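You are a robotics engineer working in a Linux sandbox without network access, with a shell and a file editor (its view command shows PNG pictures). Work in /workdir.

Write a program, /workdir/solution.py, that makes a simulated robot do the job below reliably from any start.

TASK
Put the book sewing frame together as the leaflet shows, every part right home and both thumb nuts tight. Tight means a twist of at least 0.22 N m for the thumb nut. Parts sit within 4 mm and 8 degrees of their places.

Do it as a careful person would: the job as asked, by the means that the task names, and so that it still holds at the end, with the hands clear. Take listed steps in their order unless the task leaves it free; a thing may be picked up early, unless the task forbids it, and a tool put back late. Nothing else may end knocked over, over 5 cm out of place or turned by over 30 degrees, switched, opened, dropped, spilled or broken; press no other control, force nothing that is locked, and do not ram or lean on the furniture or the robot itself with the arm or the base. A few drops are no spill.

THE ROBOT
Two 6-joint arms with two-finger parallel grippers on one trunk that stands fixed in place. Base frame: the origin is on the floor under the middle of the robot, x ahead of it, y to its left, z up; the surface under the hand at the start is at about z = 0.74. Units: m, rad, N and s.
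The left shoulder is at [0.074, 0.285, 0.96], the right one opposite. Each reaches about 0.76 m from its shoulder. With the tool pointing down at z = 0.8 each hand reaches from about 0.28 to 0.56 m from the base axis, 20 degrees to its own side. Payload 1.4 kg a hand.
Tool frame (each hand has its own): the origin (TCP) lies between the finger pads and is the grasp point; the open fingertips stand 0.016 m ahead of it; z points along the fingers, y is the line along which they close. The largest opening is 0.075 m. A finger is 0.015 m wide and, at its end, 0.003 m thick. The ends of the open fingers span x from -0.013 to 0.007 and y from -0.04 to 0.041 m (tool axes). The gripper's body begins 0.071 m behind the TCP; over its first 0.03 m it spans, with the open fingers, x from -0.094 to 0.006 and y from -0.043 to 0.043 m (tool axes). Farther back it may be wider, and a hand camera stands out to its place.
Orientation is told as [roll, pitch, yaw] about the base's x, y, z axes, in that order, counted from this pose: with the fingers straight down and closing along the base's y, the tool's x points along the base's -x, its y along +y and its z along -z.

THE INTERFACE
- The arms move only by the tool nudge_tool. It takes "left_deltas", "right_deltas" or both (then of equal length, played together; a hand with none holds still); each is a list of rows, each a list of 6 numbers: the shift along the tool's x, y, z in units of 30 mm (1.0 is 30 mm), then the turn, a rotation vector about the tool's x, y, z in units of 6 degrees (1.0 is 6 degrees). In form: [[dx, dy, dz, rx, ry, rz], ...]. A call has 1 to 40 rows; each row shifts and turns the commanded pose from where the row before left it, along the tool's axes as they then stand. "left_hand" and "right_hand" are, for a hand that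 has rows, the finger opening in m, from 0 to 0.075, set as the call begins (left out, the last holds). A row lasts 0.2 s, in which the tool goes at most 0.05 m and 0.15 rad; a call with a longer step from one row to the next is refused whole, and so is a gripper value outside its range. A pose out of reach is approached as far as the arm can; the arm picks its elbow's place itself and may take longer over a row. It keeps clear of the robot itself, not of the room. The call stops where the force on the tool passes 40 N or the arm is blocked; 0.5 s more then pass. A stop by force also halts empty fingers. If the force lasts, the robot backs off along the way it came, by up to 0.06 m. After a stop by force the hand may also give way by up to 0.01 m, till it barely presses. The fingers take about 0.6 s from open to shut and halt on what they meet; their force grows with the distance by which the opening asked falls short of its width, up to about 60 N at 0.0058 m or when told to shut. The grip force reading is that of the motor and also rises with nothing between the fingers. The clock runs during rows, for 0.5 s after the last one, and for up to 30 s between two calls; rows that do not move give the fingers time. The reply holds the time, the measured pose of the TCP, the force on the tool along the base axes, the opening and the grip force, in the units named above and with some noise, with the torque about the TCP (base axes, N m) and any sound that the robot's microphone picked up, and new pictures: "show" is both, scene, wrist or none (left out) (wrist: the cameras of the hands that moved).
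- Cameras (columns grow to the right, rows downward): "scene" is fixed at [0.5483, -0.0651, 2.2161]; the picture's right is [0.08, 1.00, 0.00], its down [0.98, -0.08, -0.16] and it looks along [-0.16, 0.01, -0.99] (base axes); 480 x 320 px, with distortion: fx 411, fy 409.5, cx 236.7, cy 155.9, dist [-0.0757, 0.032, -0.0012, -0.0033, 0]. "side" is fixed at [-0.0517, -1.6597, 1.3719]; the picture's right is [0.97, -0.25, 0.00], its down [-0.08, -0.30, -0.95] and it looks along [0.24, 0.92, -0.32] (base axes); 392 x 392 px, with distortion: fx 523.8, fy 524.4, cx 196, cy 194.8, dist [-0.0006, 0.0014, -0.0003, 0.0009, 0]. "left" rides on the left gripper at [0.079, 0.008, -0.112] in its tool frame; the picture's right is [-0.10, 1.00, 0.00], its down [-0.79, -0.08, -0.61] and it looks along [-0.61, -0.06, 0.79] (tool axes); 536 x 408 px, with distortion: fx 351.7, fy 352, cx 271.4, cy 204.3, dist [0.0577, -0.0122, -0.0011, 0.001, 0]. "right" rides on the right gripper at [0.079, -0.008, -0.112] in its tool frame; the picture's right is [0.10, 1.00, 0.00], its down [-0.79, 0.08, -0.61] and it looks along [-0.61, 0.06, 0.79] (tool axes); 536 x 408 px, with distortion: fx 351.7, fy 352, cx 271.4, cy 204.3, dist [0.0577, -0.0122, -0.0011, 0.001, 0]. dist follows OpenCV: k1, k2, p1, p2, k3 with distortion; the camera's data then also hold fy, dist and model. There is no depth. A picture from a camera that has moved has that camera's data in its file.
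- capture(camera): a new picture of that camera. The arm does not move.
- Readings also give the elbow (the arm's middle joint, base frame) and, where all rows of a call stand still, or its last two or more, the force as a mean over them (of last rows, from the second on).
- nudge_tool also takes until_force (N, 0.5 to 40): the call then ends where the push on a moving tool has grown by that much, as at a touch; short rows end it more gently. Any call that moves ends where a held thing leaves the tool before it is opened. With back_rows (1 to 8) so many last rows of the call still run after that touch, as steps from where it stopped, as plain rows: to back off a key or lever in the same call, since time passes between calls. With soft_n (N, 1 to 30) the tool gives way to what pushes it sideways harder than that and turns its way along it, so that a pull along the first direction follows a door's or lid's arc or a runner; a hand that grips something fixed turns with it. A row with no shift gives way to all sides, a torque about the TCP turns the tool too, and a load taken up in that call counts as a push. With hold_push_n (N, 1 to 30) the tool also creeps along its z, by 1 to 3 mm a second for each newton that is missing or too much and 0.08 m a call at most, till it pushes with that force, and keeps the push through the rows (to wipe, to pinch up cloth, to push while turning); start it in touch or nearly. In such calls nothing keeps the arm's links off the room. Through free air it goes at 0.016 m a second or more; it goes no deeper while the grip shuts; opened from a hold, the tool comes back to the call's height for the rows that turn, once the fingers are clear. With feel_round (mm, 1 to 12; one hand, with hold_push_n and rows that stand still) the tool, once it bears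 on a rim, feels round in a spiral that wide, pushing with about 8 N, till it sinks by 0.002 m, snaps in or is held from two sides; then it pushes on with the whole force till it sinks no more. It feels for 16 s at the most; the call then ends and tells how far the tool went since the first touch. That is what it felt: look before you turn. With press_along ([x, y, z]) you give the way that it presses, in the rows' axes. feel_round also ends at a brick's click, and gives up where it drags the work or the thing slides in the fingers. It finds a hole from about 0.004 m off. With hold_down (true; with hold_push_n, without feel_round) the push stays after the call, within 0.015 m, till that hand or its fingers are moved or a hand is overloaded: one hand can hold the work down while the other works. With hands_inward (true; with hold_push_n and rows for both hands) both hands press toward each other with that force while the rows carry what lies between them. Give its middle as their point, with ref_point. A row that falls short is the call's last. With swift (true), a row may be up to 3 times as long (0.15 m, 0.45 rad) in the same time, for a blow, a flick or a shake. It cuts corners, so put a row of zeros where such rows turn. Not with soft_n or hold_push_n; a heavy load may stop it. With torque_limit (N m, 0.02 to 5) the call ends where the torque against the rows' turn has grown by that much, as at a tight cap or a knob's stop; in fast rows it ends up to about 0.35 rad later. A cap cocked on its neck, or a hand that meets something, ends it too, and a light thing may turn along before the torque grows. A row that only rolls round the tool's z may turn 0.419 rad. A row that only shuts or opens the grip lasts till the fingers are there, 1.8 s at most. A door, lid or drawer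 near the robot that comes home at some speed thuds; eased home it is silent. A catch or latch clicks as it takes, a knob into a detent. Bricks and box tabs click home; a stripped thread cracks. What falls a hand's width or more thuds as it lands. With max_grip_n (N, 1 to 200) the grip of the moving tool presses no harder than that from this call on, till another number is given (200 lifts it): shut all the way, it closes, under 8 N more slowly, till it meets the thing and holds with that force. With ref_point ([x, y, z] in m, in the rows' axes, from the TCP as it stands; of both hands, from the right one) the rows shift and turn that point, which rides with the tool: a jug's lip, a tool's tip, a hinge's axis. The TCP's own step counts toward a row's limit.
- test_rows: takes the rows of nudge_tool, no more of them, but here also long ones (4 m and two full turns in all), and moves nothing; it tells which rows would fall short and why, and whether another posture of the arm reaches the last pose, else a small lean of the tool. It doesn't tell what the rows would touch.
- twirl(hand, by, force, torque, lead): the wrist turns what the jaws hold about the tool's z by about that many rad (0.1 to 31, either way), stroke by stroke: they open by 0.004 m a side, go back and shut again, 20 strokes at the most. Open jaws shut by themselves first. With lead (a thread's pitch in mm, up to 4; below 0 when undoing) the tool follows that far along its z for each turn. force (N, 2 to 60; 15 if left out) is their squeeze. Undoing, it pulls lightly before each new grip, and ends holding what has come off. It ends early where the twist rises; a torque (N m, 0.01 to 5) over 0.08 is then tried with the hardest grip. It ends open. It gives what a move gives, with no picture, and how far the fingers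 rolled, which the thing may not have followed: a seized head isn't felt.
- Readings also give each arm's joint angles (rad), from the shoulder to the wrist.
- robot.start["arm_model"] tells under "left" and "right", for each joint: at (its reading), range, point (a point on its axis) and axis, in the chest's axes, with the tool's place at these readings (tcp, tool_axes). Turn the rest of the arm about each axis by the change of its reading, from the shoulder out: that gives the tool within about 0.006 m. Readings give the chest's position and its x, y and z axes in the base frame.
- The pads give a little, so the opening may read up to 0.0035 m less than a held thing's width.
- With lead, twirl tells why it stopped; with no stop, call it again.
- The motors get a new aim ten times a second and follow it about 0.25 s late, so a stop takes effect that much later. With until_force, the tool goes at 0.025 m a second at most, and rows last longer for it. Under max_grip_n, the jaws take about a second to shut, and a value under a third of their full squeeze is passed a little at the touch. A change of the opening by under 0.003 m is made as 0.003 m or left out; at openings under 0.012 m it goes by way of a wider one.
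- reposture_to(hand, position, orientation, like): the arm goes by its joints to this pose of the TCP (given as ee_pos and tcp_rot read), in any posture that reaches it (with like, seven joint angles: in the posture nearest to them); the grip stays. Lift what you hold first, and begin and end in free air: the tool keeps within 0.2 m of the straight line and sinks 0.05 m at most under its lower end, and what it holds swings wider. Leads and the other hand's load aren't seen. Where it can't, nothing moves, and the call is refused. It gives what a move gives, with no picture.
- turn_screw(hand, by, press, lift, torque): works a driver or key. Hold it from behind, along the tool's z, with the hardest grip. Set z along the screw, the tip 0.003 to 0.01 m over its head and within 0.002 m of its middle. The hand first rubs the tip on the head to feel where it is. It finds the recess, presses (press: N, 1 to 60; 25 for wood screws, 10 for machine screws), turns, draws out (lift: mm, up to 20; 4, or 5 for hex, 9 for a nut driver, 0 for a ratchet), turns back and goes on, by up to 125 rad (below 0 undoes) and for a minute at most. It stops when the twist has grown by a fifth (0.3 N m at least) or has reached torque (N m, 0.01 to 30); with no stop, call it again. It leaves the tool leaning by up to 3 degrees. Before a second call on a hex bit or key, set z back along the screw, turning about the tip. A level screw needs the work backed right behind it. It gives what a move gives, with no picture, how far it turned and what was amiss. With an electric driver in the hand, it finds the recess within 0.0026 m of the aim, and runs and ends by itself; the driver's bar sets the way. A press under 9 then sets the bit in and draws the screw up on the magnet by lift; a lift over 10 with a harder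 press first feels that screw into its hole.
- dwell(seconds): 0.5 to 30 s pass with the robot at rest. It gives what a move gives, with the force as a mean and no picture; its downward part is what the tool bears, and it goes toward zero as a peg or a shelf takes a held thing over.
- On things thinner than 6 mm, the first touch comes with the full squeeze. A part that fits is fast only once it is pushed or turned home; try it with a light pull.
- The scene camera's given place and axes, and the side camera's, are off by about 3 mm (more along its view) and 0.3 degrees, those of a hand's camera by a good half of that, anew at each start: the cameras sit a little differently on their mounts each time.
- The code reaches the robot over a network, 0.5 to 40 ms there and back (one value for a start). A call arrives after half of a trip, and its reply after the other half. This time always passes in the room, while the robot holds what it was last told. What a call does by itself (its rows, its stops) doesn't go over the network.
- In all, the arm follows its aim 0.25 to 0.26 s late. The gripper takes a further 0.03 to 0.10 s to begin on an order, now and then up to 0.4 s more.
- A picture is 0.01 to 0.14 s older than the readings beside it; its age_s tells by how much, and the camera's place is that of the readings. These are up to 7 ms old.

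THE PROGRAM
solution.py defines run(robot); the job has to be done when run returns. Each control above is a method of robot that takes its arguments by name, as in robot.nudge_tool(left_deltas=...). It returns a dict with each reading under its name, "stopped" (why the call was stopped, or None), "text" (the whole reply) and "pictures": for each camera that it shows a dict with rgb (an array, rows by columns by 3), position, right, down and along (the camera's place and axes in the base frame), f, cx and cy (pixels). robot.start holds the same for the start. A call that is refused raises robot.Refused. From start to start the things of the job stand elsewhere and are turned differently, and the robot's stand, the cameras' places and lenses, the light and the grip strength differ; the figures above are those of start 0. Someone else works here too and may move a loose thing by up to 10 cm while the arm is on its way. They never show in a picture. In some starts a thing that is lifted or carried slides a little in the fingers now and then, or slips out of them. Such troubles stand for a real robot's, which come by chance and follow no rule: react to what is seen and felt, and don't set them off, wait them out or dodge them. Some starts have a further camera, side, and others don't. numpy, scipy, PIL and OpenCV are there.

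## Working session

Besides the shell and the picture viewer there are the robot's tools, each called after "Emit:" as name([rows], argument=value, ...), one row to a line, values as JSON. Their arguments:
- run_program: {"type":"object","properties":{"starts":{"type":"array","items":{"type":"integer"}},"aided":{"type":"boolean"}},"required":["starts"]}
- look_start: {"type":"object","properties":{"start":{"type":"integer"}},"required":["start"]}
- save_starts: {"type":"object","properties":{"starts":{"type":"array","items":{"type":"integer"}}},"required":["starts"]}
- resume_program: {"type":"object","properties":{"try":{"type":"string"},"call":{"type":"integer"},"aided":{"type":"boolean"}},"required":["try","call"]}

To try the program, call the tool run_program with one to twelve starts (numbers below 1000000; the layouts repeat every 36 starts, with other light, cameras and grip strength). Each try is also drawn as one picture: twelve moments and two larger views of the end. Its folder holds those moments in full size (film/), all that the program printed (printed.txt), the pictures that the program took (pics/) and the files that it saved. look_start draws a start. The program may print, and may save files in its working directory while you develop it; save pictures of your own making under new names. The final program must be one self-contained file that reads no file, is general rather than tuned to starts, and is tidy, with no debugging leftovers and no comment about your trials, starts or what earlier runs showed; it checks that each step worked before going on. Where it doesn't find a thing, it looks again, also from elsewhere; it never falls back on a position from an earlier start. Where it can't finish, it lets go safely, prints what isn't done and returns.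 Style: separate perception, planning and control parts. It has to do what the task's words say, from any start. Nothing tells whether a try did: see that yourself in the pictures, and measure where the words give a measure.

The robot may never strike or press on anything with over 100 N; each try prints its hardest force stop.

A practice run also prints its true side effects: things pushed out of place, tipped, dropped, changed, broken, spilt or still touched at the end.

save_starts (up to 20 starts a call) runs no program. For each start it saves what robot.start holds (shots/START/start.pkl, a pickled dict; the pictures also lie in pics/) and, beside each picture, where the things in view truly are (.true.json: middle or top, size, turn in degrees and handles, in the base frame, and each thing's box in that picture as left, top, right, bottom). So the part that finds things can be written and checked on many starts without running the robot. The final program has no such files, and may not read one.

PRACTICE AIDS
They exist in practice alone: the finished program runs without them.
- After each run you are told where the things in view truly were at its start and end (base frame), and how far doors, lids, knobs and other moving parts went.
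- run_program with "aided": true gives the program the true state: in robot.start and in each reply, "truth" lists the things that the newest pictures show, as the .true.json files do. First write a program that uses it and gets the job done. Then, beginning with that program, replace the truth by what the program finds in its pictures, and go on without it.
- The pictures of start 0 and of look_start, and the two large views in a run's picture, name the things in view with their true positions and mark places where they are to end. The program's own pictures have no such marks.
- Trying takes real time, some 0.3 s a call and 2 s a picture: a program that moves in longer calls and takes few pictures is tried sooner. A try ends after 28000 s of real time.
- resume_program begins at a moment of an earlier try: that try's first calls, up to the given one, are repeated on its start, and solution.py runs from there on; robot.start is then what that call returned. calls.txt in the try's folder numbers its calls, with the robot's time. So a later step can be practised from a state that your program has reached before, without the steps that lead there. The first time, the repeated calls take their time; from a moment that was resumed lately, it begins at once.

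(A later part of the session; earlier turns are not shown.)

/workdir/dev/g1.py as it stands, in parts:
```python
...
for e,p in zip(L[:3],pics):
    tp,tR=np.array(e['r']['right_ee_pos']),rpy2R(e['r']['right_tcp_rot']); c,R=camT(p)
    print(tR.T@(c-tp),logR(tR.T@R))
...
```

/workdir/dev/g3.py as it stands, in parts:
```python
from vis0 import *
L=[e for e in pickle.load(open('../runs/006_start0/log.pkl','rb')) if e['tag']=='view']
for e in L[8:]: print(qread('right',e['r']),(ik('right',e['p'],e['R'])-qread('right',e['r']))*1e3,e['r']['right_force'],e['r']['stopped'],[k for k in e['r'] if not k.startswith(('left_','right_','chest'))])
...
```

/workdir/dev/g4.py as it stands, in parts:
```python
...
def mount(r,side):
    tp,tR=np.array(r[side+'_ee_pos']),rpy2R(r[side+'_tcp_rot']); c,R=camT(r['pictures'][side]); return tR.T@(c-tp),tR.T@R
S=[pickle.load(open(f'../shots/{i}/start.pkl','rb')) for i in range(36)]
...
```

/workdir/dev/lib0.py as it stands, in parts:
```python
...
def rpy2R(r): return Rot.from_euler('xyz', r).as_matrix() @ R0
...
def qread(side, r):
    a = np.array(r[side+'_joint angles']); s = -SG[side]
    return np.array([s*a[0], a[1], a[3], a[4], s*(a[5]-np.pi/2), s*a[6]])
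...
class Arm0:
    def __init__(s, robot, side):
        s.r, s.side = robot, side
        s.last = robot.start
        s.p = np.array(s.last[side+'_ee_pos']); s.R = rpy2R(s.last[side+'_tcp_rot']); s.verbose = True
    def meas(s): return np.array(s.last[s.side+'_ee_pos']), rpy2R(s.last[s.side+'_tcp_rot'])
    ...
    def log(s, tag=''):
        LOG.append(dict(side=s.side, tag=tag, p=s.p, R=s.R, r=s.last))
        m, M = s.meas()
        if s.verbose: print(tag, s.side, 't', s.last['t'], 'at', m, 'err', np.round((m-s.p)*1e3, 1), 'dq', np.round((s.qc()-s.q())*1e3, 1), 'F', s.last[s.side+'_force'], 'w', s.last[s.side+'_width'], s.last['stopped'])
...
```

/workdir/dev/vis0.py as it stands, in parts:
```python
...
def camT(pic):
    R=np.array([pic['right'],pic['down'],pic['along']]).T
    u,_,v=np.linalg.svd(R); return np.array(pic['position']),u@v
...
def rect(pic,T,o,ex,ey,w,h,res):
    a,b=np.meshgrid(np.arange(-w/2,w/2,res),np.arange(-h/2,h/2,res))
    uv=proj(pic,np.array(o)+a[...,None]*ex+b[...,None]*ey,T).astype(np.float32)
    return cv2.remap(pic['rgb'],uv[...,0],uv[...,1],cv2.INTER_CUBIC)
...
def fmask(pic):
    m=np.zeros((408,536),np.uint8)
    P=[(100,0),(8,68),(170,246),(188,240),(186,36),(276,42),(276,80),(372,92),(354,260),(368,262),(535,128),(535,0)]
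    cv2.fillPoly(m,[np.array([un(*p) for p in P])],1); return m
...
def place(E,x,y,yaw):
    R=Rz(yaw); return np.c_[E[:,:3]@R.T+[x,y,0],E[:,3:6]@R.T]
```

View /workdir/v/a.png

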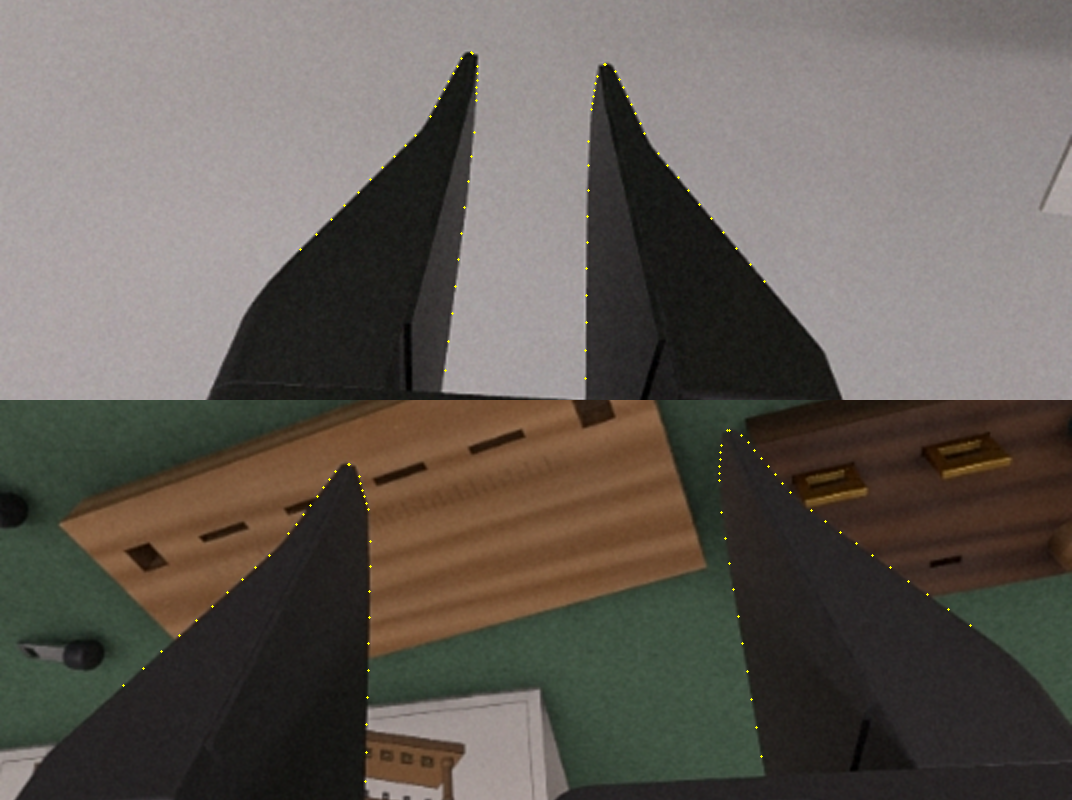

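```bash
mkdir -p /workdir/src; cd /workdir
cat > src/a_basics.py <<'EOF'
"""Puts the book sewing frame together: anchors, uprights, collars, crossbar, thumb nuts, hangers.

Units are m, rad and N. A pose is a 4 x 4 matrix, and a twist is a shift followed by a rotation vector.
"""
import itertools
import math
from collections import namedtuple

import cv2
import numpy as np
from scipy.ndimage import gaussian_filter1d
from scipy.spatial.transform import Rotation

# ======================================================================================================
# Geometry
# ======================================================================================================

MM = 0.001
DEG = math.pi / 180
X, Y, Z = np.eye(3)
SIDES = {"left": 1, "right": -1}


class Setback(Exception):
    """A step did not work out."""


def norm(v):
    return np.linalg.norm(v, axis=-1)


def unit(v):
    v = np.asarray(v, float)
    return v / np.maximum(norm(v), 1e-12)[..., None]


def rot_x(a):
    c, s = math.cos(a), math.sin(a)
    return np.array([[1, 0, 0], [0, c, -s], [0, s, c]])


def rot_y(a):
    c, s = math.cos(a), math.sin(a)
    return np.array([[c, 0, s], [0, 1, 0], [-s, 0, c]])


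def rot_z(a):
    c, s = math.cos(a), math.sin(a)
    return np.array([[c, -s, 0], [s, c, 0], [0, 0, 1]])


def rot(vector):
    return cv2.Rodrigues(np.array(vector, float))[0]


def rot_vector(matrix):
    skew = np.array([matrix[2, 1] - matrix[1, 2], matrix[0, 2] - matrix[2, 0], matrix[1, 0] - matrix[0, 1]]) / 2
    sine, cosine = math.sqrt(skew @ skew), (matrix[0, 0] + matrix[1, 1] + matrix[2, 2] - 1) / 2
    if cosine < -0.99:
        return Rotation.from_matrix(matrix[:3, :3]).as_rotvec()
    return skew if sine < 1e-9 else skew * math.atan2(sine, cosine) / sine


def pose(place=(0, 0, 0), axes=None):
    out = np.eye(4)
    out[:3, 3] = place
    if axes is not None:
        out[:3, :3] = axes
    return out


def inverse(t):
    return pose(-t[:3, 3] @ t[:3, :3], t[:3, :3].T)


def apply(t, points):
    return np.asarray(points) @ t[:3, :3].T + t[:3, 3]


def from_twist(twist):
    return pose(twist[:3], rot(twist[3:6]))


def twist_between(a, b):
    """The twist, in the axes of a, that takes pose a to pose b."""
    step = inverse(a) @ b
    return np.concatenate([step[:3, 3], rot_vector(step)])


def heading(t):
    return math.atan2(t[1, 0], t[0, 0])


def turned_about(point, axes):
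    return pose(point - axes @ point, axes)


# ------------------------------------------------------------------------------------------------------
# The arms. Joints: base yaw, shoulder, elbow, wrist pitch, wrist yaw, roll.
# ------------------------------------------------------------------------------------------------------

LINKS = np.array([[0.02, 0, 0], [0, 0, 0.264], [-0.06, 0, 0.245], [0, 0, 0.074], [0, 0, 0], [0.044, 0, 0.1663]])
JOINT_TURNS = (rot_z, rot_y, rot_y, rot_y, rot_x, rot_z)
JOINT_AXES = (2, 1, 1, 1, 0, 2)


class Kinematics:
    def __init__(self, base):
        self.base = np.asarray(base, float)

    def frames(self, q):
        """The places of the six joints and the TCP, and the axes of the link behind each joint."""
        places, axes, turn = [self.base], [], np.eye(3)
        for angle, joint_turn, link in zip(q, JOINT_TURNS, LINKS):
            turn = turn @ joint_turn(angle)
            axes.append(turn)
            places.append(places[-1] + turn @ link)
        return places, axes

    def tool(self, q):
        places, axes = self.frames(q)
        return pose(places[-1], axes[-1])

    def jacobian(self, q):
        places, axes = self.frames(q)
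        lines = np.array([a[:, k] for a, k in zip(axes, JOINT_AXES)])
        return np.vstack([np.cross(lines, places[-1] - np.array(places[:-1])).T, lines.T])

    def joints(self, tool):
        """The joint angles for a tool pose, or None where the arm is too short."""
        wrist = tool[:3, 3] - tool[:3, :3] @ LINKS[5] - self.base
        yaw = math.atan2(wrist[1], wrist[0])
        m = rot_z(-yaw) @ tool[:3, :3]
        pitch = math.atan2(m[0, 2], m[2, 2]) % (2 * math.pi)
        out = math.hypot(wrist[0], wrist[1]) - LINKS[0, 0] - LINKS[3, 2] * math.sin(pitch)
        up = wrist[2] - LINKS[3, 2] * math.cos(pitch)
        upper, fore = LINKS[1, 2], math.hypot(LINKS[2, 0], LINKS[2, 2])
        cosine = (out * out + up * up - upper * upper - fore * fore) / (2 * upper * fore)
        if abs(cosine) > 1:
            return None
        bend = math.acos(cosine)
        shoulder = math.atan2(out, up) - math.atan2(fore * math.sin(bend), upper + fore * cosine)
        elbow = bend + math.atan2(-LINKS[2, 0], LINKS[2, 2])
        return np.array([yaw, shoulder, elbow, pitch - shoulder - elbow,
                         math.asin(max(-1.0, min(1.0, -m[1, 2]))), math.atan2(m[1, 0], m[1, 1])])


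EOF
cat > src/b_shapes.py <<'EOF'
# ------------------------------------------------------------------------------------------------------
# Shapes: solids for clearance and occlusion, edges for matching against pictures
# ------------------------------------------------------------------------------------------------------

# How log(red, green, blue) falls when an edge is crossed from the inside out. ANY takes every contrast.
WOOD, HOLE, BRASS, TEAL, RED, BLACK, ANY = range(7)
CONTRASTS = np.array([[1, -1, 0], [0.33, 0.33, 0.33], [0.5, 0.5, -1], [-1, 0, 1], [1, -1, 0],
                      [0, -1, 0], [0, 0, 0]], np.float32)

Solid = namedtuple("Solid", "centre half round")
Edges = namedtuple("Edges", "points tangents outward kinds")


def spaced(length, step):
    count = max(1, round(length / step))
    return ((np.arange(count) + 0.5) / count - 0.5) * length * 0.9


class Shape:
    """Boxes and upright cylinders, given in mm."""

    def __init__(self, kind, step):
        self.kind, self.step = kind, step * MM
        self.solids = []
        self.corners = np.zeros((0, 15))
        self.rods = np.zeros((0, 5))
        self.surface = np.zeros((0, 3))

    def _edge(self, point, tangent, first, second, kind, bevel=0.0, crease=False):
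        """One sample of the edge between two faces with the given normals."""
        row = np.concatenate([point - bevel * (first + second), tangent, first, second, [kind, bevel, crease]])
        self.corners = np.vstack([self.corners, row])
        if kind != HOLE:
            self.surface = np.vstack([self.surface, point])

    def box(self, centre, size, kind=None, bevel=0.0, creases=True, edges=True):
        centre, half = np.array(centre) * MM, np.array(size) * MM / 2
        self.solids.append(Solid(centre, half, False))
        for along, a, b in ((X, Y, Z), (Y, Z, X), (Z, X, Y)) if edges else ():
            for sign_a, sign_b, t in itertools.product((1, -1), (1, -1), spaced(2 * half @ along, self.step)):
                first, second = sign_a * a, sign_b * b
                self._edge(centre + half * (first + second) + t * along, along, first, second,
                           self.kind if kind is None else kind, bevel * MM, creases)
        return self

    def cylinder(self, diameter, low, high, kind=None, bevel=0.0, ends=(-1, 1)):
        kind = self.kind if kind is None else kind
        radius, centre, half = diameter * MM / 2, Z * (low + high) * MM / 2, (high - low) * MM / 2
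        self.solids.append(Solid(centre, np.array([radius, radius, half]), True))
        for end, out in itertools.product(ends, self._spokes(radius)):
            self._edge(centre + radius * out + end * half * Z, np.cross(Z, out), out, end * Z, kind, bevel * MM)
        for t in spaced(2 * (half - bevel * MM), self.step):
            self.rods = np.vstack([self.rods, [*(centre + t * Z), radius, kind]])
            self.surface = np.vstack([self.surface, centre + t * Z + radius * np.array([X, -X, Y, -Y])])
        return self

    def round_hole(self, centre, diameter, face=Z):
        radius = diameter * MM / 2
        for out in self._spokes(radius):
            self._edge(np.array(centre) * MM + radius * out, np.cross(Z, out), face, -out, HOLE)
        return self

    def square_hole(self, centre, length, width, face=Z, kind=HOLE):
        across = np.cross(face, X)
        for along, out, size, depth in ((X, across, length, width), (across, X, width, length)):
            for sign, t in itertools.product((1, -1), spaced(0.85 * size * MM, min(self.step, 3 * MM))):
                point = np.array(centre) * MM + t * along + sign * out * depth * MM / 2
                self._edge(point, along, face, -sign * out, kind)
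        return self

    def _spokes(self, radius):
        count = max(12, round(2 * math.pi * radius / self.step))
        return [rot_z(2 * math.pi * k / count) @ X for k in range(count)]

    def edges(self, eye):
        """The edge samples that face an eye at this place."""
        c = self.corners
        core, tangent, first, second = c[:, 0:3], c[:, 3:6], c[:, 6:9], c[:, 9:12]
        kind, bevel, crease = c[:, 12].astype(int), c[:, 13:14], c[:, 14] > 0
        sight = unit(eye - core)
        a, b = (sight * first).sum(1), (sight * second).sum(1)
        out = unit(np.cross(tangent, sight))
        out *= np.sign((out * (first + second)).sum(1))[:, None]
        rim = (kind == HOLE) & (a > 0.15)
        outline = (kind != HOLE) & (a * b < 0)
        inner = (kind != HOLE) & crease & (np.minimum(a, b) > 0.2)
        points = core + bevel * np.where(inner[:, None], unit(first + second), out)
        out[rim] = second[rim]
        keep = rim | outline | inner
        found = [(points[keep], tangent[keep], out[keep], np.where(inner, ANY, kind)[keep])]
        if len(self.rods):
            centre, radius = self.rods[:, :3], self.rods[:, 3:4]
            level = (eye - centre) * [1, 1, 0]
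            near = np.minimum(radius / np.maximum(norm(level), 1e-6)[:, None], 1)
            for sign in (1, -1):
                out = near * unit(level) + sign * np.sqrt(1 - near ** 2) * np.cross(Z, unit(level))
                found.append((centre + radius * out, np.tile(Z, (len(out), 1)), out, self.rods[:, 4].astype(int)))
        return Edges(*(np.concatenate(column) for column in zip(*found)))

    def hides(self, eye, points, grow):
        """Which of the points lie in or behind the shape, grown by a margin."""
        hidden = np.zeros(len(points), bool)
        sight = points - eye
        sight = np.where(abs(sight) < 1e-9, 1e-9, sight)
        for centre, half, is_round in self.solids:
            origin, half = eye - centre, half + grow
            a, b = (-half - origin) / sight, (half - origin) / sight
            enter, leave = np.minimum(a, b).max(1), np.maximum(a, b).min(1)
            if is_round:
                square = (sight[:, :2] ** 2).sum(1)
                middle = -(sight[:, :2] @ origin[:2]) / square
                chord = np.sqrt(np.maximum(middle ** 2 - (origin[:2] @ origin[:2] - half[0] ** 2) / square, 0))
                enter, leave = np.maximum(enter, middle - chord), np.minimum(leave, middle + chord)
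            hidden |= np.maximum(enter, 0) < np.minimum(leave, 1)
        return hidden

    def distance(self, points):
        """The signed distance of points from the shape."""
        best = np.inf
        for centre, half, is_round in self.solids:
            d = abs(points - centre) - half
            if is_round:
                d = np.stack([norm((points - centre)[..., :2]) - half[0], d[..., 2]], -1)
            best = np.minimum(best, norm(np.maximum(d, 0)) + np.minimum(d.max(-1), 0))
        return best


EOF
cat > src/d_vision.py <<'EOF'
# ======================================================================================================
# Perception
# ======================================================================================================

Match = namedtuple("Match", "twist information share count score")


def sample(image, pixels):
    flat = np.ascontiguousarray(pixels.reshape(-1, pixels.shape[-2], 2), np.float32)
    values = cv2.remap(image, flat, None, cv2.INTER_LINEAR, borderMode=cv2.BORDER_REPLICATE)
    return values.reshape(pixels.shape[:-1] + image.shape[2:])


class Picture:
    """One picture with its lens. Points are given in the camera's axes."""

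    def __init__(self, camera, data):
        self.camera = camera
        self.rgb = np.asarray(data["rgb"], np.float32)
        self.size = np.array(self.rgb.shape[1::-1])
        self.focal = np.array([data["f"], data.get("fy", data["f"])], float)
        self.centre = np.array([data["cx"], data["cy"]], float)
        self.distortion = np.array(data.get("dist", np.zeros(5)), float)
        self.covered = np.zeros(self.rgb.shape[:2], np.uint8)
        self._logs = {}

    def logs(self, blur):
        if blur not in self._logs:
            self._logs[blur] = np.log(cv2.GaussianBlur(self.rgb, (0, 0), blur) + 6)
        return self._logs[blur]

    def project(self, points):
        depth = np.maximum(points[..., 2], 1e-3)
        x, y = points[..., 0] / depth, points[..., 1] / depth
        k1, k2, p1, p2, k3 = self.distortion
        r = np.minimum(x * x + y * y, 1.6)
        gain = 1 + r * (k1 + r * (k2 + r * k3)) + 2 * np.clip(p1 * y + p2 * x, -0.05, 0.05)
        return np.stack([x * gain + p2 * r, y * gain + p1 * r], -1) * self.focal + self.centre

    def rays(self, pixels):
        lens = np.array([[self.focal[0], 0, self.centre[0]], [0, self.focal[1], self.centre[1]], [0, 0, 1]])
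        flat = cv2.undistortPoints(np.array(pixels, float).reshape(-1, 1, 2), lens, self.distortion)[:, 0]
        return np.column_stack([flat, np.ones(len(flat))])

    def shows(self, points, border=3):
        """Which points fall inside the picture and are not behind the camera's own hand."""
        pixels = self.project(points)
        inside = (points[..., 2] > 0.03) & ((pixels > border) & (pixels < self.size - 1 - border)).all(-1)
        column, row = np.round(pixels[inside]).astype(int).T
        inside[inside] = self.covered[row, column] == 0
        return inside


class EdgeFit:
    """Finds the pose near a guess at which a shape's edges lie on those of a picture."""

    EDGE_NOISE = 0.3
    INDEPENDENT_SAMPLES = 25

    def __init__(self, picture, visible_edges, guess, covariance):
        self.picture, self.visible_edges, self.guess = picture, visible_edges, guess
        self.covariance = covariance + np.diag([1e-10] * 3 + [1e-8] * 3)
        self.prior = np.linalg.inv(self.covariance)

    def best(self, least=8):
        edges = self.visible_edges(self.guess)
        if len(edges.points) < least:
            return None
        matches = [self._refine(twist, reach, least) for twist, reach in self._starts(edges)]
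        return max(filter(None, matches), key=lambda match: match.score, default=None)

    def _drawn(self, edges, twist):
        """The pixels of the edges, their outward normals, and the pixels' change with the twist."""
        placed = self.guess @ from_twist(twist)
        step, points = 1e-5, edges.points
        moves = [edges.tangents, edges.outward, X, Y, Z] + [np.cross(axis, points) for axis in (X, Y, Z)]
        pixels = self.picture.project(apply(placed, np.array([points] + [points + step * m for m in moves])))
        change = (pixels[1:] - pixels[0]) / step
        normals = unit(change[0][:, ::-1] * [1, -1])
        normals *= np.where((normals * change[1]).sum(1) < 0, -1, 1)[:, None]
        return pixels[0], normals, change[2:].transpose(1, 2, 0)

    def _contrast(self, kinds, pixels, normals, blur):
        """From -1 to 1, how much the picture looks like each edge at these pixels."""
        logs, reach = self.picture.logs(blur), normals * (0.7 + blur)
        fall = sample(logs, pixels - reach) - sample(logs, pixels + reach)
        return np.where(kinds == ANY, 0.7 * np.tanh(norm(fall) / 0.4), np.tanh((fall * CONTRASTS[kinds]).sum(-1) / 0.25))

    def _starts(self, edges):
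        """A few distinct twists that look promising, drawn from the prior."""
        pixels, normals, change = self._drawn(edges, np.zeros(6))
        root = np.linalg.cholesky(self.covariance)
        spread = math.sqrt(((change @ root) ** 2).sum((1, 2)).mean())
        if spread < 1.2:
            return [(np.zeros(6), 3)]
        some = slice(None, None, len(pixels) // 160 + 1)
        pixels, normals, change, kinds = pixels[some], normals[some], change[some], edges.kinds[some]
        blur = 1 if spread < 5 else 2 if spread < 14 else 4
        draws = np.random.default_rng(0).normal(size=(int(min(4000, 150 * spread)), 6)) * 1.3
        draws[0] = 0
        twists = draws @ root.T
        moved = pixels + np.tensordot(twists, change, (1, 2))
        scores = self._contrast(kinds, moved, normals, blur).mean(1) - 0.002 * (draws ** 2).sum(1)
        starts, floor = [], scores.max() - 0.4 * abs(scores.max())
        while len(starts) < 5 and scores.max() >= floor:
            k = scores.argmax()
            starts.append((twists[k], 2 + 2 * blur))
            scores[norm(moved - moved[k]).mean(1) < 1 + 1.5 * blur] = -np.inf
        return starts

    def _offsets(self, kinds, pixels, normals, reach):
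        """How far outward the picture's edge lies from each sample, and how sure that is."""
        steps = np.arange(-reach - 1.5, reach + 1.51, 0.5)
        line = pixels + steps[:, None, None] * normals
        along = normals[:, ::-1] * [1, -1]
        profile = sum(sample(self.picture.rgb, line + k * along) for k in (-1, 0, 1)) / 3
        slope = norm(gaussian_filter1d(profile, 1.4, axis=0, order=1, mode="nearest")) * 2
        peak = (slope >= np.roll(slope, 1, 0)) & (slope > np.roll(slope, -1, 0)) & (abs(steps) <= reach)[:, None]
        sure = np.clip(self._contrast(kinds, line, normals, 0.7) * 2 - 0.2, 0, 1) * np.clip(slope / 3 - 0.5, 0, 1)
        appeal = peak * sure * np.sqrt(slope) * np.exp(-(steps[:, None] / reach) ** 2)
        k, n = appeal[1:-1].argmax(0) + 1, np.arange(len(pixels))
        before, at, after = slope[k - 1, n], slope[k, n], slope[k + 1, n]
        fine = np.clip(0.25 * (before - after) / np.minimum(before - 2 * at + after, -1e-6), -0.5, 0.5)
        return steps[k] + fine, (sure * peak)[k, n]

    def _refine(self, twist, reach, least):
        for turn, reach in enumerate([reach, reach, max(3, reach // 2), 3, 2, 2]):
            if turn % 2 == 0:
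                edges = self.visible_edges(self.guess @ from_twist(twist))
                if len(edges.points) < least:
                    return None
            pixels, normals, change = self._drawn(edges, twist)
            rows = (change * normals[:, :, None]).sum(1)
            offsets, sure = self._offsets(edges.kinds, pixels, normals, reach)
            trust = min(1.0, self.INDEPENDENT_SAMPLES / max(sure.sum(), 1)) / self.EDGE_NOISE ** 2
            for scale in (reach / 2, reach / 3, reach / 4):
                weights = trust * sure / (1 + (offsets / scale) ** 2) ** 2
                information = rows.T @ (weights[:, None] * rows)
                step = np.linalg.solve(information + self.prior, rows.T @ (weights * offsets) - self.prior @ twist)
                twist, offsets = twist + step, offsets - rows @ step
        hits = (sure * np.exp(-(offsets / 0.9) ** 4)).sum()
        score = hits - 0.3 * len(sure) - 0.3 * twist @ self.prior @ twist
        return Match(twist, information, hits / len(sure), len(sure), score)


EOF
cat > dev/c1.py <<'EOF'
import pickle,time
for f in ('a_basics','b_shapes','d_vision'): exec(open(f'../src/{f}.py').read())
import lib0,vis0
np.set_printoptions(precision=1,suppress=True,linewidth=170)
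BED=Shape(WOOD,6).box((0,0,13),(320,150,26))
for x in(-132,132): BED.square_hole((x,-40,26),17,17)
for x in(-81,-27,27,81): BED.square_hole((x,-40,26),29.4,5.2)
L=[e for e in pickle.load(open('../runs/007_start0/log.pkl','rb')) if e['tag']=='view']
B=pose([.442,-.095,.74],rot_z(-86*DEG))
out=[];t=time.time()
for e in L:
    s=e['side'];d=e['r']['pictures'][s];P=Picture(s,d);C=pose(*vis0.camT(d))
    m=vis0.fmask(d); P.covered=cv2.dilate(m if s=='right' else np.roll(m[:,::-1],8,1),np.ones((9,9)))
    def vis(T):
        E=BED.edges(inverse(T)[:3,3]);k=P.shows(apply(T,E.points));return Edges(*(a[k] for a in E))
    G=inverse(C)@B
    A=np.array([twist_between(G,inverse(C@from_twist(1e-5*x))@B)/1e-5 for x in np.eye(6)]).T
    M=EdgeFit(P,vis,G,A@np.diag([.008**2]*3+[.05**2]*3)@A.T).best()
    Ct=B@inverse(G@from_twist(M.twist)); G=inverse(Ct)@B
    A=np.array([twist_between(G,inverse(Ct@from_twist(1e-5*x))@B)/1e-5 for x in np.eye(6)]).T
    I=A.T@M.information@A
    if len(out)%4==0: print(s,round(M.share,2),M.count,(Ct-C)[:3,3]*1e3,rot_vector(Ct@inverse(C))*1e3,np.sqrt(np.diag(np.linalg.inv(I)))*1e3)
    r=e['r']
    out.append(dict(side=s,C=C,Ct=Ct,I=I,share=M.share,tool=pose(r[s+'_ee_pos'],lib0.rpy2R(r[s+'_tcp_rot'])),cmd=pose(e['p'],e['R']),F=np.r_[r[s+'_mean force'],r[s+'_torque']],qr=lib0.qread(s,r)))
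print(time.time()-t,np.round([o['share']*100 for o in out]))
pickle.dump(out,open('c1.pkl','wb'))
EOF
cd dev; python3 c1.py
```

```text
right 1.0 89 [ 0.4 -6.2 -1.4] [-23.1 -56.6  58.6] [1.7 0.7 0.7 2.3 4.4 1.6]
right 0.86 201 [ 1.2 -6.9  8.2] [-8.4  1.2 69.6] [1.5 1.3 0.8 4.  3.2 1.7]
right 0.99 161 [ 0.4 -3.1 -3.8] [  8.7 -46.9  73.4] [1.1 1.1 0.3 3.1 2.6 1.4]
right 1.0 159 [6.2 3.1 0.1] [ 17.4 -66.3  63.5] [0.4 0.4 0.5 1.3 1.3 2.7]
right 0.96 137 [ 2.5 -1.  -1.1] [15.4  0.9 72.9] [0.9 1.  0.3 3.1 2.7 1.5]
right 0.97 172 [-0.9 -2.5 -3.6] [ 21.3 -15.2  75.6] [0.8 0.8 0.3 2.8 2.1 1. ]
right 0.88 262 [-3.8 -3.9 -2.6] [  7.3 -22.4  77.3] [0.6 0.4 0.1 1.8 1.7 0.8]
right 0.97 218 [-3.  -4.6 -2.8] [  5.4 -24.4  69.6] [0.6 0.4 0.1 1.7 1.6 0.9]
right 1.0 180 [-3.1 -4.7 -2.1] [  4.5 -27.1  69.5] [0.5 0.4 0.2 1.6 1.5 0.8]
right 0.99 201 [-2.6 -4.5 -2.3] [  7.6 -26.9  67.8] [0.5 0.4 0.2 1.6 1.6 0.8]
left 0.91 120 [-5.  -5.8 -3. ] [-20.5 -21.9  15.4] [0.6 0.8 0.5 2.8 1.8 2. ]
left 0.97 117 [-3.5 -7.  -6.7] [-22.9 -28.4  10.2] [0.5 0.4 0.2 1.5 1.7 0.8]
left 0.91 227 [ -4.6 -10.9  -5.9] [-29.3 -21.4  14.8] [0.9 0.6 0.3 1.7 2.3 1.2]
left 0.87 189 [-5.3 -7.6 -3.7] [-13.3 -36.8   7.9] [0.6 0.5 0.3 1.9 2.4 0.9]
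left 0.91 220 [ -6.4 -10.5  -3.5] [-26.1 -30.2   8.6] [0.7 0.6 0.3 1.7 2.  1. ]
left 0.88 218 [-6.8 -4.4  1.1] [-17.2 -18.4  13.3] [1.3 1.  0.7 3.3 2.7 1.7]
left 0.85 253 [-5.5 -7.7 -6.9] [-24.1 -31.5   8.3] [0.6 0.4 0.2 1.7 1.7 0.8]
left 0.9 238 [-5.3 -8.7 -6.8] [-24.3 -32.    8.3] [0.6 0.5 0.2 1.9 1.8 0.9]
left 0.93 210 [-5.1 -8.1 -6.6] [-23.3 -34.1  10. ] [0.6 0.5 0.2 1.8 1.7 0.9]
8.019502878189087 [100.  98. 100.  99.  86.  91. 100. 100.  99.  97.  99. 100. 100.  88.  93.  99.  96. 100. 100.  98.  97.  98. 100. 100.  88.  86.  92.  89.  97.  86. 100.  94. 100.
 100. 100. 100.  99.  86.  89.  90.  91.  94.  95.  91.  97.  95.  98.  89.  91.  93.  97.  90.  87. 100. 100.  90.  91.  98. 100.  89.  88.  93. 100.  86.  85.  88.
  87.  97.  90.  96.  91.  95.  93.  97.]
```

```bash
cd /workdir/dev; cat > c2.py <<'EOF'
import pickle,time
for f in ('a_basics',): exec(open(f'../src/{f}.py').read())
from scipy.optimize import least_squares
np.set_printoptions(precision=1,suppress=True,linewidth=170)
D=pickle.load(open('c1.pkl','rb'))
K={s:Kinematics([.06,.3*g,.96]) for s,g in SIDES.items()}
def grav(k,q):
    P,A=k.frames(q); ms=[(1,1.3,(P[1]+P[2])/2),(2,1.0,(P[2]+P[3])/2),(3,.45,(P[3]+P[4])/2),(4,.4,P[4]+A[4]@[0,0,.01]),(5,.6,P[5]+A[5]@[.005,0,.07])]
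    return np.array([sum(np.cross(c-P[j],-9.8*m*Z)@A[j][:,JOINT_AXES[j]] for i,m,c in ms if i>=j) for j in range(6)])
for d in D:
    k=K[d['side']]; d['q']=k.joints(d['tool']); d['lag']=k.joints(d['cmd'])-d['q']; d['g']=grav(k,d['q']); d['tau']=k.jacobian(d['q']).T@d['F']; d['M']=inverse(d['tool'])@d['C']
for s in SIDES:
    E=[d for d in D if d['side']==s]
    print('mount scatter',np.std([twist_between(E[0]['M'],d['M']) for d in E],0)*1e3,'q-qr',np.std([d['q']-d['qr'] for d in E],0)*1e3)
    for j in range(6):
        A=np.array([[d['lag'][j],d['g'][j],1] for d in E]);b=np.array([d['tau'][j] for d in E]);x=np.linalg.lstsq(A,b,rcond=1e-6)[0]
        print(j,'kp %.1f g %.3f c %.3f res %.3f'%(*x,np.std(A@x-b)),'lag',np.percentile(A[:,0]*1e3,[0,10,30,70,90,100]),'g',A[:,1].min().round(1),A[:,1].max().round(1))
def res(x,use,white=True):
    out=[]; B=turned_about(np.array([.442,-.095,0]),rot_z(x[-1]))@pose([x[-3],x[-2],0])
    for d in D:
        p=x[:33] if d['side']=='left' else x[33:66]
        q=d['q']+p[:6]+use[0]*p[6:12]*d['g']+use[1]*p[12:18]*np.tanh(d['lag']/.006)+use[2]*p[24:30]*np.tanh(d['g']/.05)
        C=B@pose(p[30:33]*use[3])@K[d['side']].tool(q)@d['M']@from_twist(p[18:24])
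        r=twist_between(d['Ct'],C)
        out.append(np.linalg.cholesky(np.linalg.inv(np.linalg.inv(d['I'])+np.diag([.0003**2]*3+[.001**2]*3))).T@r if white else twist_between(d['Ct']@inverse(d['M']),C@inverse(d['M'])))
    return np.r_[np.ravel(out),x/sig] if white else np.array(out)
sig=np.r_[np.tile(np.r_[[.05]*6,[.005]*3,[.02]*3,[.01]*6,[.002]*3,[.003]*3,[.01]*6,[.003]*3],2),.0005,.0005,.005]
for use in [(0,0,0,0),(1,0,0,0),(1,1,0,0),(1,1,1,0),(1,1,1,1)]:
    r=least_squares(res,np.zeros(69),args=(use,),x_scale=sig,loss='soft_l1',max_nfev=12); e=res(r.x,use,False)
    print(use,'cost',round(r.cost),np.median(abs(e),0)*1.48e3)
    if sum(use)in(1,4): print(r.x[:30].reshape(-1,6)*1e3,r.x[30:33]*1e3);print(r.x[33:63].reshape(-1,6)*1e3,r.x[63:]*1e3)
print(e[24:37]*1e3)
EOF
python3 c2.py
```

```text
mount scatter [0.3 0.2 0.3 1.2 1.1 0.9] q-qr [0.7 1.1 2.2 1.9 0.9 0.9]
0 kp -32.5 g 0.000 c 0.066 res 0.278 lag [-6.8 -5.7 -2.8  5.4  7.3  8.2] g 0.0 0.0
1 kp 15.3 g 0.037 c -0.266 res 0.551 lag [-27.9 -23.3 -18.   22.3  27.3  35.3] g 6.7 12.0
2 kp -56.9 g -0.951 c 4.968 res 0.737 lag [-36.5 -25.  -19.3  12.4  14.8  20.6] g 4.8 5.4
3 kp 39.5 g -1.053 c 0.707 res 0.844 lag [-20.5 -13.7  -7.3   7.9  14.3  21.6] g 0.1 0.7
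4 kp -1.0 g 0.027 c -0.003 res 0.075 lag [-20.9 -18.  -12.8  10.3  14.3  19.3] g -0.2 0.3
5 kp -7.0 g 2.761 c 0.043 res 0.121 lag [-13.9  -9.8  -7.4  -1.1  11.2  15. ] g -0.0 0.0
mount scatter [0.2 0.2 0.2 1.3 0.8 0.8] q-qr [0.5 1.  1.2 1.3 0.8 1. ]
0 kp -10.9 g 0.000 c -0.058 res 0.210 lag [-7.9 -4.8 -2.7  3.9  6.3  7.2] g 0.0 0.0
1 kp 3.4 g 0.203 c -1.668 res 0.398 lag [-25.5 -20.6 -16.9  20.8  26.7  31.1] g 4.3 11.5
2 kp -61.7 g -0.446 c 1.737 res 0.458 lag [-35.7 -31.7 -23.1   1.6  13.7  16.5] g 4.4 5.2
3 kp 27.4 g -1.625 c 0.387 res 0.583 lag [-21.  -15.3  -3.8  16.4  19.5  25.3] g -0.1 0.7
4 kp 0.5 g 0.194 c 0.015 res 0.059 lag [-17.2 -15.1 -10.6  11.5  14.6  16.9] g -0.2 0.2
5 kp -3.4 g 2.053 c 0.020 res 0.077 lag [-11.5 -10.1  -5.7   9.9  11.6  14.5] g -0.0 0.0
(0, 0, 0, 0) cost 469 [0.8 1.  0.8 2.8 4.  2.7]
(1, 0, 0, 0) cost 442 [0.8 1.2 0.6 2.4 3.9 2.7]
[[ -4.2  -8.3  23.3 -45.   -5.9   3.8]
 [ -0.    1.3  -5.4  18.   14.9   2.8]
 [  0.    0.   -0.    0.    0.   -0. ]
 [ -2.   -1.    0.8  -2.7   1.2   1.5]
 [  0.   -0.    0.   -0.    0.   -0. ]] [-0.  0. -0.]
[[ -7.2 -12.9   5.8 -38.7  -6.3 -63.4]
 [ -0.    0.8   0.5   7.8   7.6   0.3]
 [  0.   -0.   -0.    0.   -0.    0. ]
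 [  1.7  -0.1  -0.2   2.    0.3  -0.4]
 [  0.   -0.    0.   -0.   -0.    0. ]] [-0.  -0.   0.  -7.6  2.9 15.1]
(1, 1, 0, 0) cost 300 [0.6 0.5 0.6 2.2 3.1 1.7]
(1, 1, 1, 0) cost 313 [0.7 0.6 0.7 2.6 3.4 1.5]
(1, 1, 1, 1) cost 237 [0.6 0.5 0.5 2.3 3.1 1.3]
[[ 11.4   3.1  25.1 -32.1  -6.7   8.4]
 [ -0.    1.1  -7.2  22.8  16.6   0.4]
 [ -4.1  -0.7  -0.4  -0.2  -1.8  -0.7]
 [ -1.5  -0.9   1.2  -3.2  -0.1   0.3]
 [ -0.    0.1   0.9 -16.7  -0.3   2. ]] [-14.6  -2.1   2.4]
[[ -3.   -7.4  11.5 -39.2  -6.6 -68.9]
 [  0.    0.5  -1.    5.   -4.6   0.2]
 [ -4.9  -0.5  -1.   -0.9  -2.3  -1.4]
 [  1.9  -0.5  -1.    0.9   0.7  -0.2]
 [  0.   -0.3   0.5   0.5   0.5   1.2]] [-6.3  1.6  0.5 -0.2 -0.   5.7]
[[-0.2 -0.1 -0.4 -1.  -0.5  2.2]
 [-0.   0.  -0.5 -1.4  0.2  0.1]
 [-0.5 -0.4 -0.2 -0.1  0.   2.2]
 [ 0.2  0.  -0.4  0.3  1.3 -1. ]
 [-0.  -0.  -0.5 -0.9  0.5 -0.8]
 [ 0.2  0.3 -0.3 -0.7  0.7 -1.2]
 [-0.   0.2 -0.3 -0.7  1.3 -1. ]
 [-0.3  0.3 -0.5 -0.8 -0.1 -1.4]
 [ 0.   0.2 -0.3 -0.4  1.4 -1.2]
 [-0.3  0.  -0.3  1.4  0.4 -1.3]
 [-0.2  0.2 -0.5  0.5  0.3 -1. ]
 [-0.7 -0.5 -0.2  0.6  0.3  0.7]
 [-0.   0.2 -0.4  0.3  0.1 -1. ]]
```

```bash
cd /workdir
cat > src/e_world.py <<'EOF'
# ------------------------------------------------------------------------------------------------------
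# The world: one Kalman filter over the arms' errors, the cameras' mounts and the poses of the things
# ------------------------------------------------------------------------------------------------------


def spread(shift, turn):
    """A twist's covariance from standard deviations in mm and degrees."""
    return np.diag(np.concatenate([np.broadcast_to(shift, 3) * MM, np.broadcast_to(turn, 3) * DEG]) ** 2)


def adjoint(t):
    out = np.zeros((6, 6))
    out[:3, :3] = out[3:, 3:] = t[:3, :3]
    out[:3, 3:] = np.cross(t[:3, 3], t[:3, :3].T).T
    return out


class Node:
    """Something with an uncertain pose relative to a parent."""

    def __init__(self, world, name, shape=None):
        self.name, self.shape = name, shape
        self.parent, self.local = None, np.eye(4)
        self.slot = world.allot(self, 6)

    def pose(self):
        return self.local if self.parent is None else self.parent.pose() @ self.local

    def motion(self, size):
        """How the node moves, in base axes, with each number of the filter."""
        out = np.zeros((6, size)) if self.parent is None else self.parent.motion(size)
        out[:, self.slot] = adjoint(self.pose())
        return out

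    def correct(self, change):
        self.local = self.local @ from_twist(change)


class Linkage:
    """Where an arm's tool truly is: its joint readings with their offsets, sag and play."""

    PLAY = np.array([4.5, 0.6, 0.6, 0.6, 2.0, 1.0]) * 1e-3
    DOUBT = np.array([0.025, 0.025, 0.025, 0.05, 0.05, 0.05, 0.012, 0.012, 0.012, 0.008, 0.002, 0.001, 0.004, 0.004, 0.003])

    def __init__(self, world, kinematics):
        self.kinematics = kinematics
        self.q, self.leaning = np.zeros(6), np.zeros(6)
        self.errors = np.zeros(len(self.DOUBT))
        self.slot = world.allot(self, len(self.DOUBT))
        world.covariance[self.slot, self.slot] = np.diag(self.DOUBT ** 2)

    def _effects(self, q, leaning):
        pitch = np.cumsum(q[1:4])
        out = np.hstack([np.eye(6), np.zeros((6, 6))])
        out[1:5, 6:10] = np.diag([0.6 * math.sin(pitch[0]) + 0.5 * math.sin(pitch[1]), math.sin(pitch[1]),
                                  math.sin(pitch[2]), math.sin(q[4]) * math.cos(pitch[2])])
        out[0, 10], out[4, 11] = leaning[0], leaning[4]
        return out

    def _true_joints(self, q, leaning):
        return q - self.PLAY * leaning + self._effects(q, leaning) @ self.errors[:12]

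    def tool(self, q, leaning=np.zeros(6)):
        return pose(self.errors[12:]) @ self.kinematics.tool(self._true_joints(q, leaning))

    def joints(self, tool, leaning=np.zeros(6)):
        """The joint readings at which the tool truly has this pose."""
        true = self.kinematics.joints(pose(-self.errors[12:]) @ tool)
        if true is None:
            return None
        q = true - self.errors[:6]
        return q + true - self._true_joints(q, leaning)

    def pose(self):
        return self.tool(self.q, self.leaning)

    def motion(self, size):
        joints = adjoint(pose(self.pose()[:3, 3])) @ self.kinematics.jacobian(self._true_joints(self.q, self.leaning))
        out = np.zeros((6, size))
        out[:, self.slot] = np.hstack([joints @ self._effects(self.q, self.leaning), np.eye(6, 3)])
        return out

    def correct(self, change):
        self.errors = self.errors + change


class World:
    MODEL_DOUBT = spread(0.1, 0.05)

    def __init__(self):
        self.members, self.things = [], []
        self.covariance = np.zeros((0, 0))

    def allot(self, member, size):
        self.members.append(member)
        self.covariance = np.pad(self.covariance, (0, size))
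        return slice(len(self.covariance) - size, len(self.covariance))

    def put(self, node, parent, local, covariance):
        """Gives a node a new pose and forgets what was known about it."""
        node.parent, node.local = parent, local
        self.covariance[node.slot, :] = self.covariance[:, node.slot] = 0
        self.covariance[node.slot, node.slot] = covariance
        if node.shape is not None and node not in self.things:
            self.things.append(node)
        return node

    def loosen(self, node, covariance, about=np.eye(4)):
        """Adds doubt, given in the frame `about` of the node's own frame."""
        self.covariance[node.slot, node.slot] += adjoint(about) @ covariance @ adjoint(about).T

    def fade(self, node, keep, covariance):
        """Lets a node's pose drift back toward its parent's."""
        node.local = from_twist(keep * twist_between(np.eye(4), node.local))
        self.covariance[node.slot, :] *= keep
        self.covariance[:, node.slot] *= keep
        self.loosen(node, (1 - keep ** 2) * covariance)

    def relation(self, node, other):
        """How the node moves against another, in its own axes, with each number of the filter."""
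        size = len(self.covariance)
        return adjoint(inverse(node.pose())) @ (node.motion(size) - (0 if other is None else other.motion(size)))

    def hand_over(self, node, parent):
        """Gives a node a new parent and leaves it where it is."""
        change = np.eye(len(self.covariance))
        change[node.slot] = self.relation(node, parent)
        self.covariance = change @ self.covariance @ change.T
        node.parent, node.local = parent, node.pose() if parent is None else inverse(parent.pose()) @ node.pose()

    def doubt(self, node, other):
        relation = self.relation(node, other)
        return relation @ self.covariance @ relation.T + self.MODEL_DOUBT

    def absorb(self, node, camera, match):
        doubt, cross = self.doubt(node, camera), self.covariance @ self.relation(node, camera).T
        shrink = np.linalg.solve(np.eye(6) + match.information @ doubt, match.information)
        self._update(cross @ np.linalg.solve(doubt, match.twist), cross @ shrink @ cross.T)

    def constrain(self, node, other, rows, misses, noise):
        """Takes in that rows @ (the node's twist against the other) equals the misses."""
        rows = np.atleast_2d(rows) @ self.relation(node, other)
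        cross = self.covariance @ rows.T
        gain = cross @ np.linalg.inv(rows @ cross + np.eye(len(rows)) * np.square(noise))
        self._update(gain @ np.atleast_1d(misses), gain @ cross.T)

    def _update(self, change, shrink):
        self.covariance = self.covariance - (shrink + shrink.T) / 2
        for member in self.members:
            member.correct(change[member.slot])


EOF
cat > dev/g5.py <<'EOF'
import pickle,time
for f in ('a_basics','b_shapes','d_vision','e_world'): exec(open(f'../src/{f}.py').read())
import lib0,vis0
np.set_printoptions(precision=1,suppress=True,linewidth=170)
BED=Shape(WOOD,6).box((0,0,13),(320,150,26))
for x in(-132,132): BED.square_hole((x,-40,26),17,17)
for x in(-81,-27,27,81): BED.square_hole((x,-40,26),29.4,5.2)
BAR=Shape(WOOD,5).box((0,0,8),(304,28,16))
for x in(-132,132): BAR.round_hole((x,0,16),9.6)
for x in(-81,-27,27,81): BAR.square_hole((x,0,16),15.2,4.8)
ST=Shape(WOOD,5).box((0,0,14),(180,125,28))
W=World();lk=Linkage(W,Kinematics([.06,-.3,.96]));hand=W.put(Node(W,'h'),lk,np.eye(4),spread(.7,.2))
L=[e for e in pickle.load(open('../runs/006_start0/log.pkl','rb')) if e['tag']=='view']
tl=lambda r:pose(r['right_ee_pos'],lib0.rpy2R(r['right_tcp_rot']))
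cam=W.put(Node(W,'c'),hand,inverse(tl(L[0]['r']))@pose(*vis0.camT(L[0]['r']['pictures']['right'])),spread(1.7,.2))
for n,s,p in (('bed',BED,(.442,-.095,-86)),('bar',BAR,(.258,-.063,-89)),('st',ST,(.368,-.409,-102))): W.put(Node(W,n,s),None,pose([*p[:2],.74],rot_z(p[2]*DEG)),spread((1,1,0),(0,0,.5)))
Cs=[]
for e in L:
    lk.q=lk.kinematics.joints(tl(e['r']));W.fade(hand,0,spread(1.2,.3))
    d=e['r']['pictures']['right'];P=Picture('r',d);P.covered=cv2.dilate(vis0.fmask(d),np.ones((5,5)));o=[]
    for b in W.things:
        def vis(T):
            E=b.shape.edges(inverse(T)[:3,3]);k=P.shows(apply(T,E.points));return Edges(*(a[k] for a in E))
        M=EdgeFit(P,vis,inverse(cam.pose())@b.pose(),W.doubt(b,cam)).best()
        if M:
            o.append((b.name,round(float(M.share),2),M.count))
            if M.share>.5: W.absorb(b,cam,M)
    print(o,twist_between(np.eye(4),hand.local)*1e3);C=cam.pose();Cs.append((C[:3,3],C[:3,:3]))
print(lk.errors*1e3)
pics=[e['r']['pictures']['right'] for e in L];S=W.things[2].pose()
def grid(im,w,h,res,z0=0,x0=0):
    im=(255*(im/255.)**0.6).astype(np.uint8)
    for v in range(-200,200,5):
        r=int(round((h/2-(v*MM-z0))/res)); c=int(round((w/2+v*MM-x0)/res))
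        cv2.line(im,(0,r),(12 if v%10 else 25,r),(255,255,0));cv2.line(im,(c,0),(c,12 if v%10 else 25),(255,255,0))
        if v%10==0: cv2.putText(im,str(v),(27,r+4),0,.4,(255,255,0)); cv2.putText(im,str(v),(c-8,38),0,.35,(255,255,0))
    return im
def side(j,o,w,h,res,z0):
    d=unit((np.array(o)-Cs[j][0])*[1,1,0]);return grid(vis0.rect(pics[j],Cs[j],o,np.cross(d,Z),-Z,w,h,res),w,h,res,z0)
def top(j,T,o,w,h,res): return grid(vis0.rect(pics[j],Cs[j],apply(T,o),T[:3,0],-T[:3,1],w,h,res),w,h,res,o[1],o[0])
out=np.zeros((900,1500,3),np.uint8)
def put(im,x,y): out[y:y+im.shape[0],x:x+im.shape[1]]=im[:900-y,:1500-x]
put(side(11,apply(S,[.0615,.0375,.11]),.05,.18,.0002,.1),0,0)
put(side(12,apply(S,[.0615,.0375,.11]),.05,.18,.0002,.1),250,0)
put(top(9,S,np.array([-.03,.0375,.028]),.1,.03,.0002),500,0)
put(top(8,S@pose([0,-.0395,.016],rot_x(90*DEG)),np.array([0,.022,0]),.05,.035,.0001),1000,0)
put(top(8,S,np.array([.0615,-.0356,.048]),.05,.04,.0001),500,150)
put(top(1,pose([.505,-.3,.758]),np.zeros(3),.05,.05,.0001),1000,350)
put(top(3,pose([.327,-.184,.749],rot_z(-88*DEG)@rot_y(-11*DEG)),np.zeros(3),.07,.035,.0001)[:,:],400,550)
vis0.wr(out)
EOF
cd dev; python3 g5.py
```

```text
[('bed', 0.99, 226)] [ 0.2 -0.1  0.  -0.6 -1.  -0.5]
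[('bed', 1.0, 110)] [-0.3 -0.8  0.4  0.7 -4.7  4. ]
[('bed', 0.99, 95)] [-0.8  0.6  1.2 -4.2 -4.7 -3.7]
[('bed', 0.7, 98)] [ 1.3  0.2 -3.  -0.3 16.7  0.8]
[('bed', 0.75, 166), ('bar', 1.0, 23), ('st', 0.98, 27)] [-0.1  0.3 -0.1 -1.2  3.2 -2.4]
[('bed', 0.78, 219), ('bar', 0.98, 158)] [ 0.6 -0.1  0.2  2.3 -5.1  1.5]
[('bed', 0.77, 91), ('bar', 0.96, 122)] [-1.3  1.  -0.1  0.3 -4.6  3.7]
[('bed', 0.98, 68), ('st', 1.0, 21)] [ 0.8 -0.2 -0.3 -4.6  2.1 -0.6]
[('bed', 0.92, 93), ('st', 0.87, 156)] [-0.1 -0.3 -0.9 -4.2 -1.2  1.4]
[('bed', 0.78, 45), ('bar', 0.44, 8), ('st', 0.77, 107)] [ -1.9  -1.8  -2.8  -6.4  -8.  -10.5]
[('bed', 0.71, 102), ('st', 0.35, 161)] [ 1.1  0.9 -0.7 -3.  -0.9  1.3]
[('bed', 0.72, 59), ('st', 0.86, 114)] [ -1.4  -1.6   0.1   2.1 -10.   -1.7]
[('bed', 0.81, 12)] [ -1.8  -1.3   0.5   9.1 -10.1   7.6]
[('bed', 0.71, 65), ('st', 0.89, 54)] [ 0.9 -1.4  0.2 -3.9 -4.7  3.3]
[  0.7  13.    7.  -29.2 -11.6 -64.7  -4.5  -9.7   2.    0.3   0.    0.   -5.5   1.1   1.5]
```

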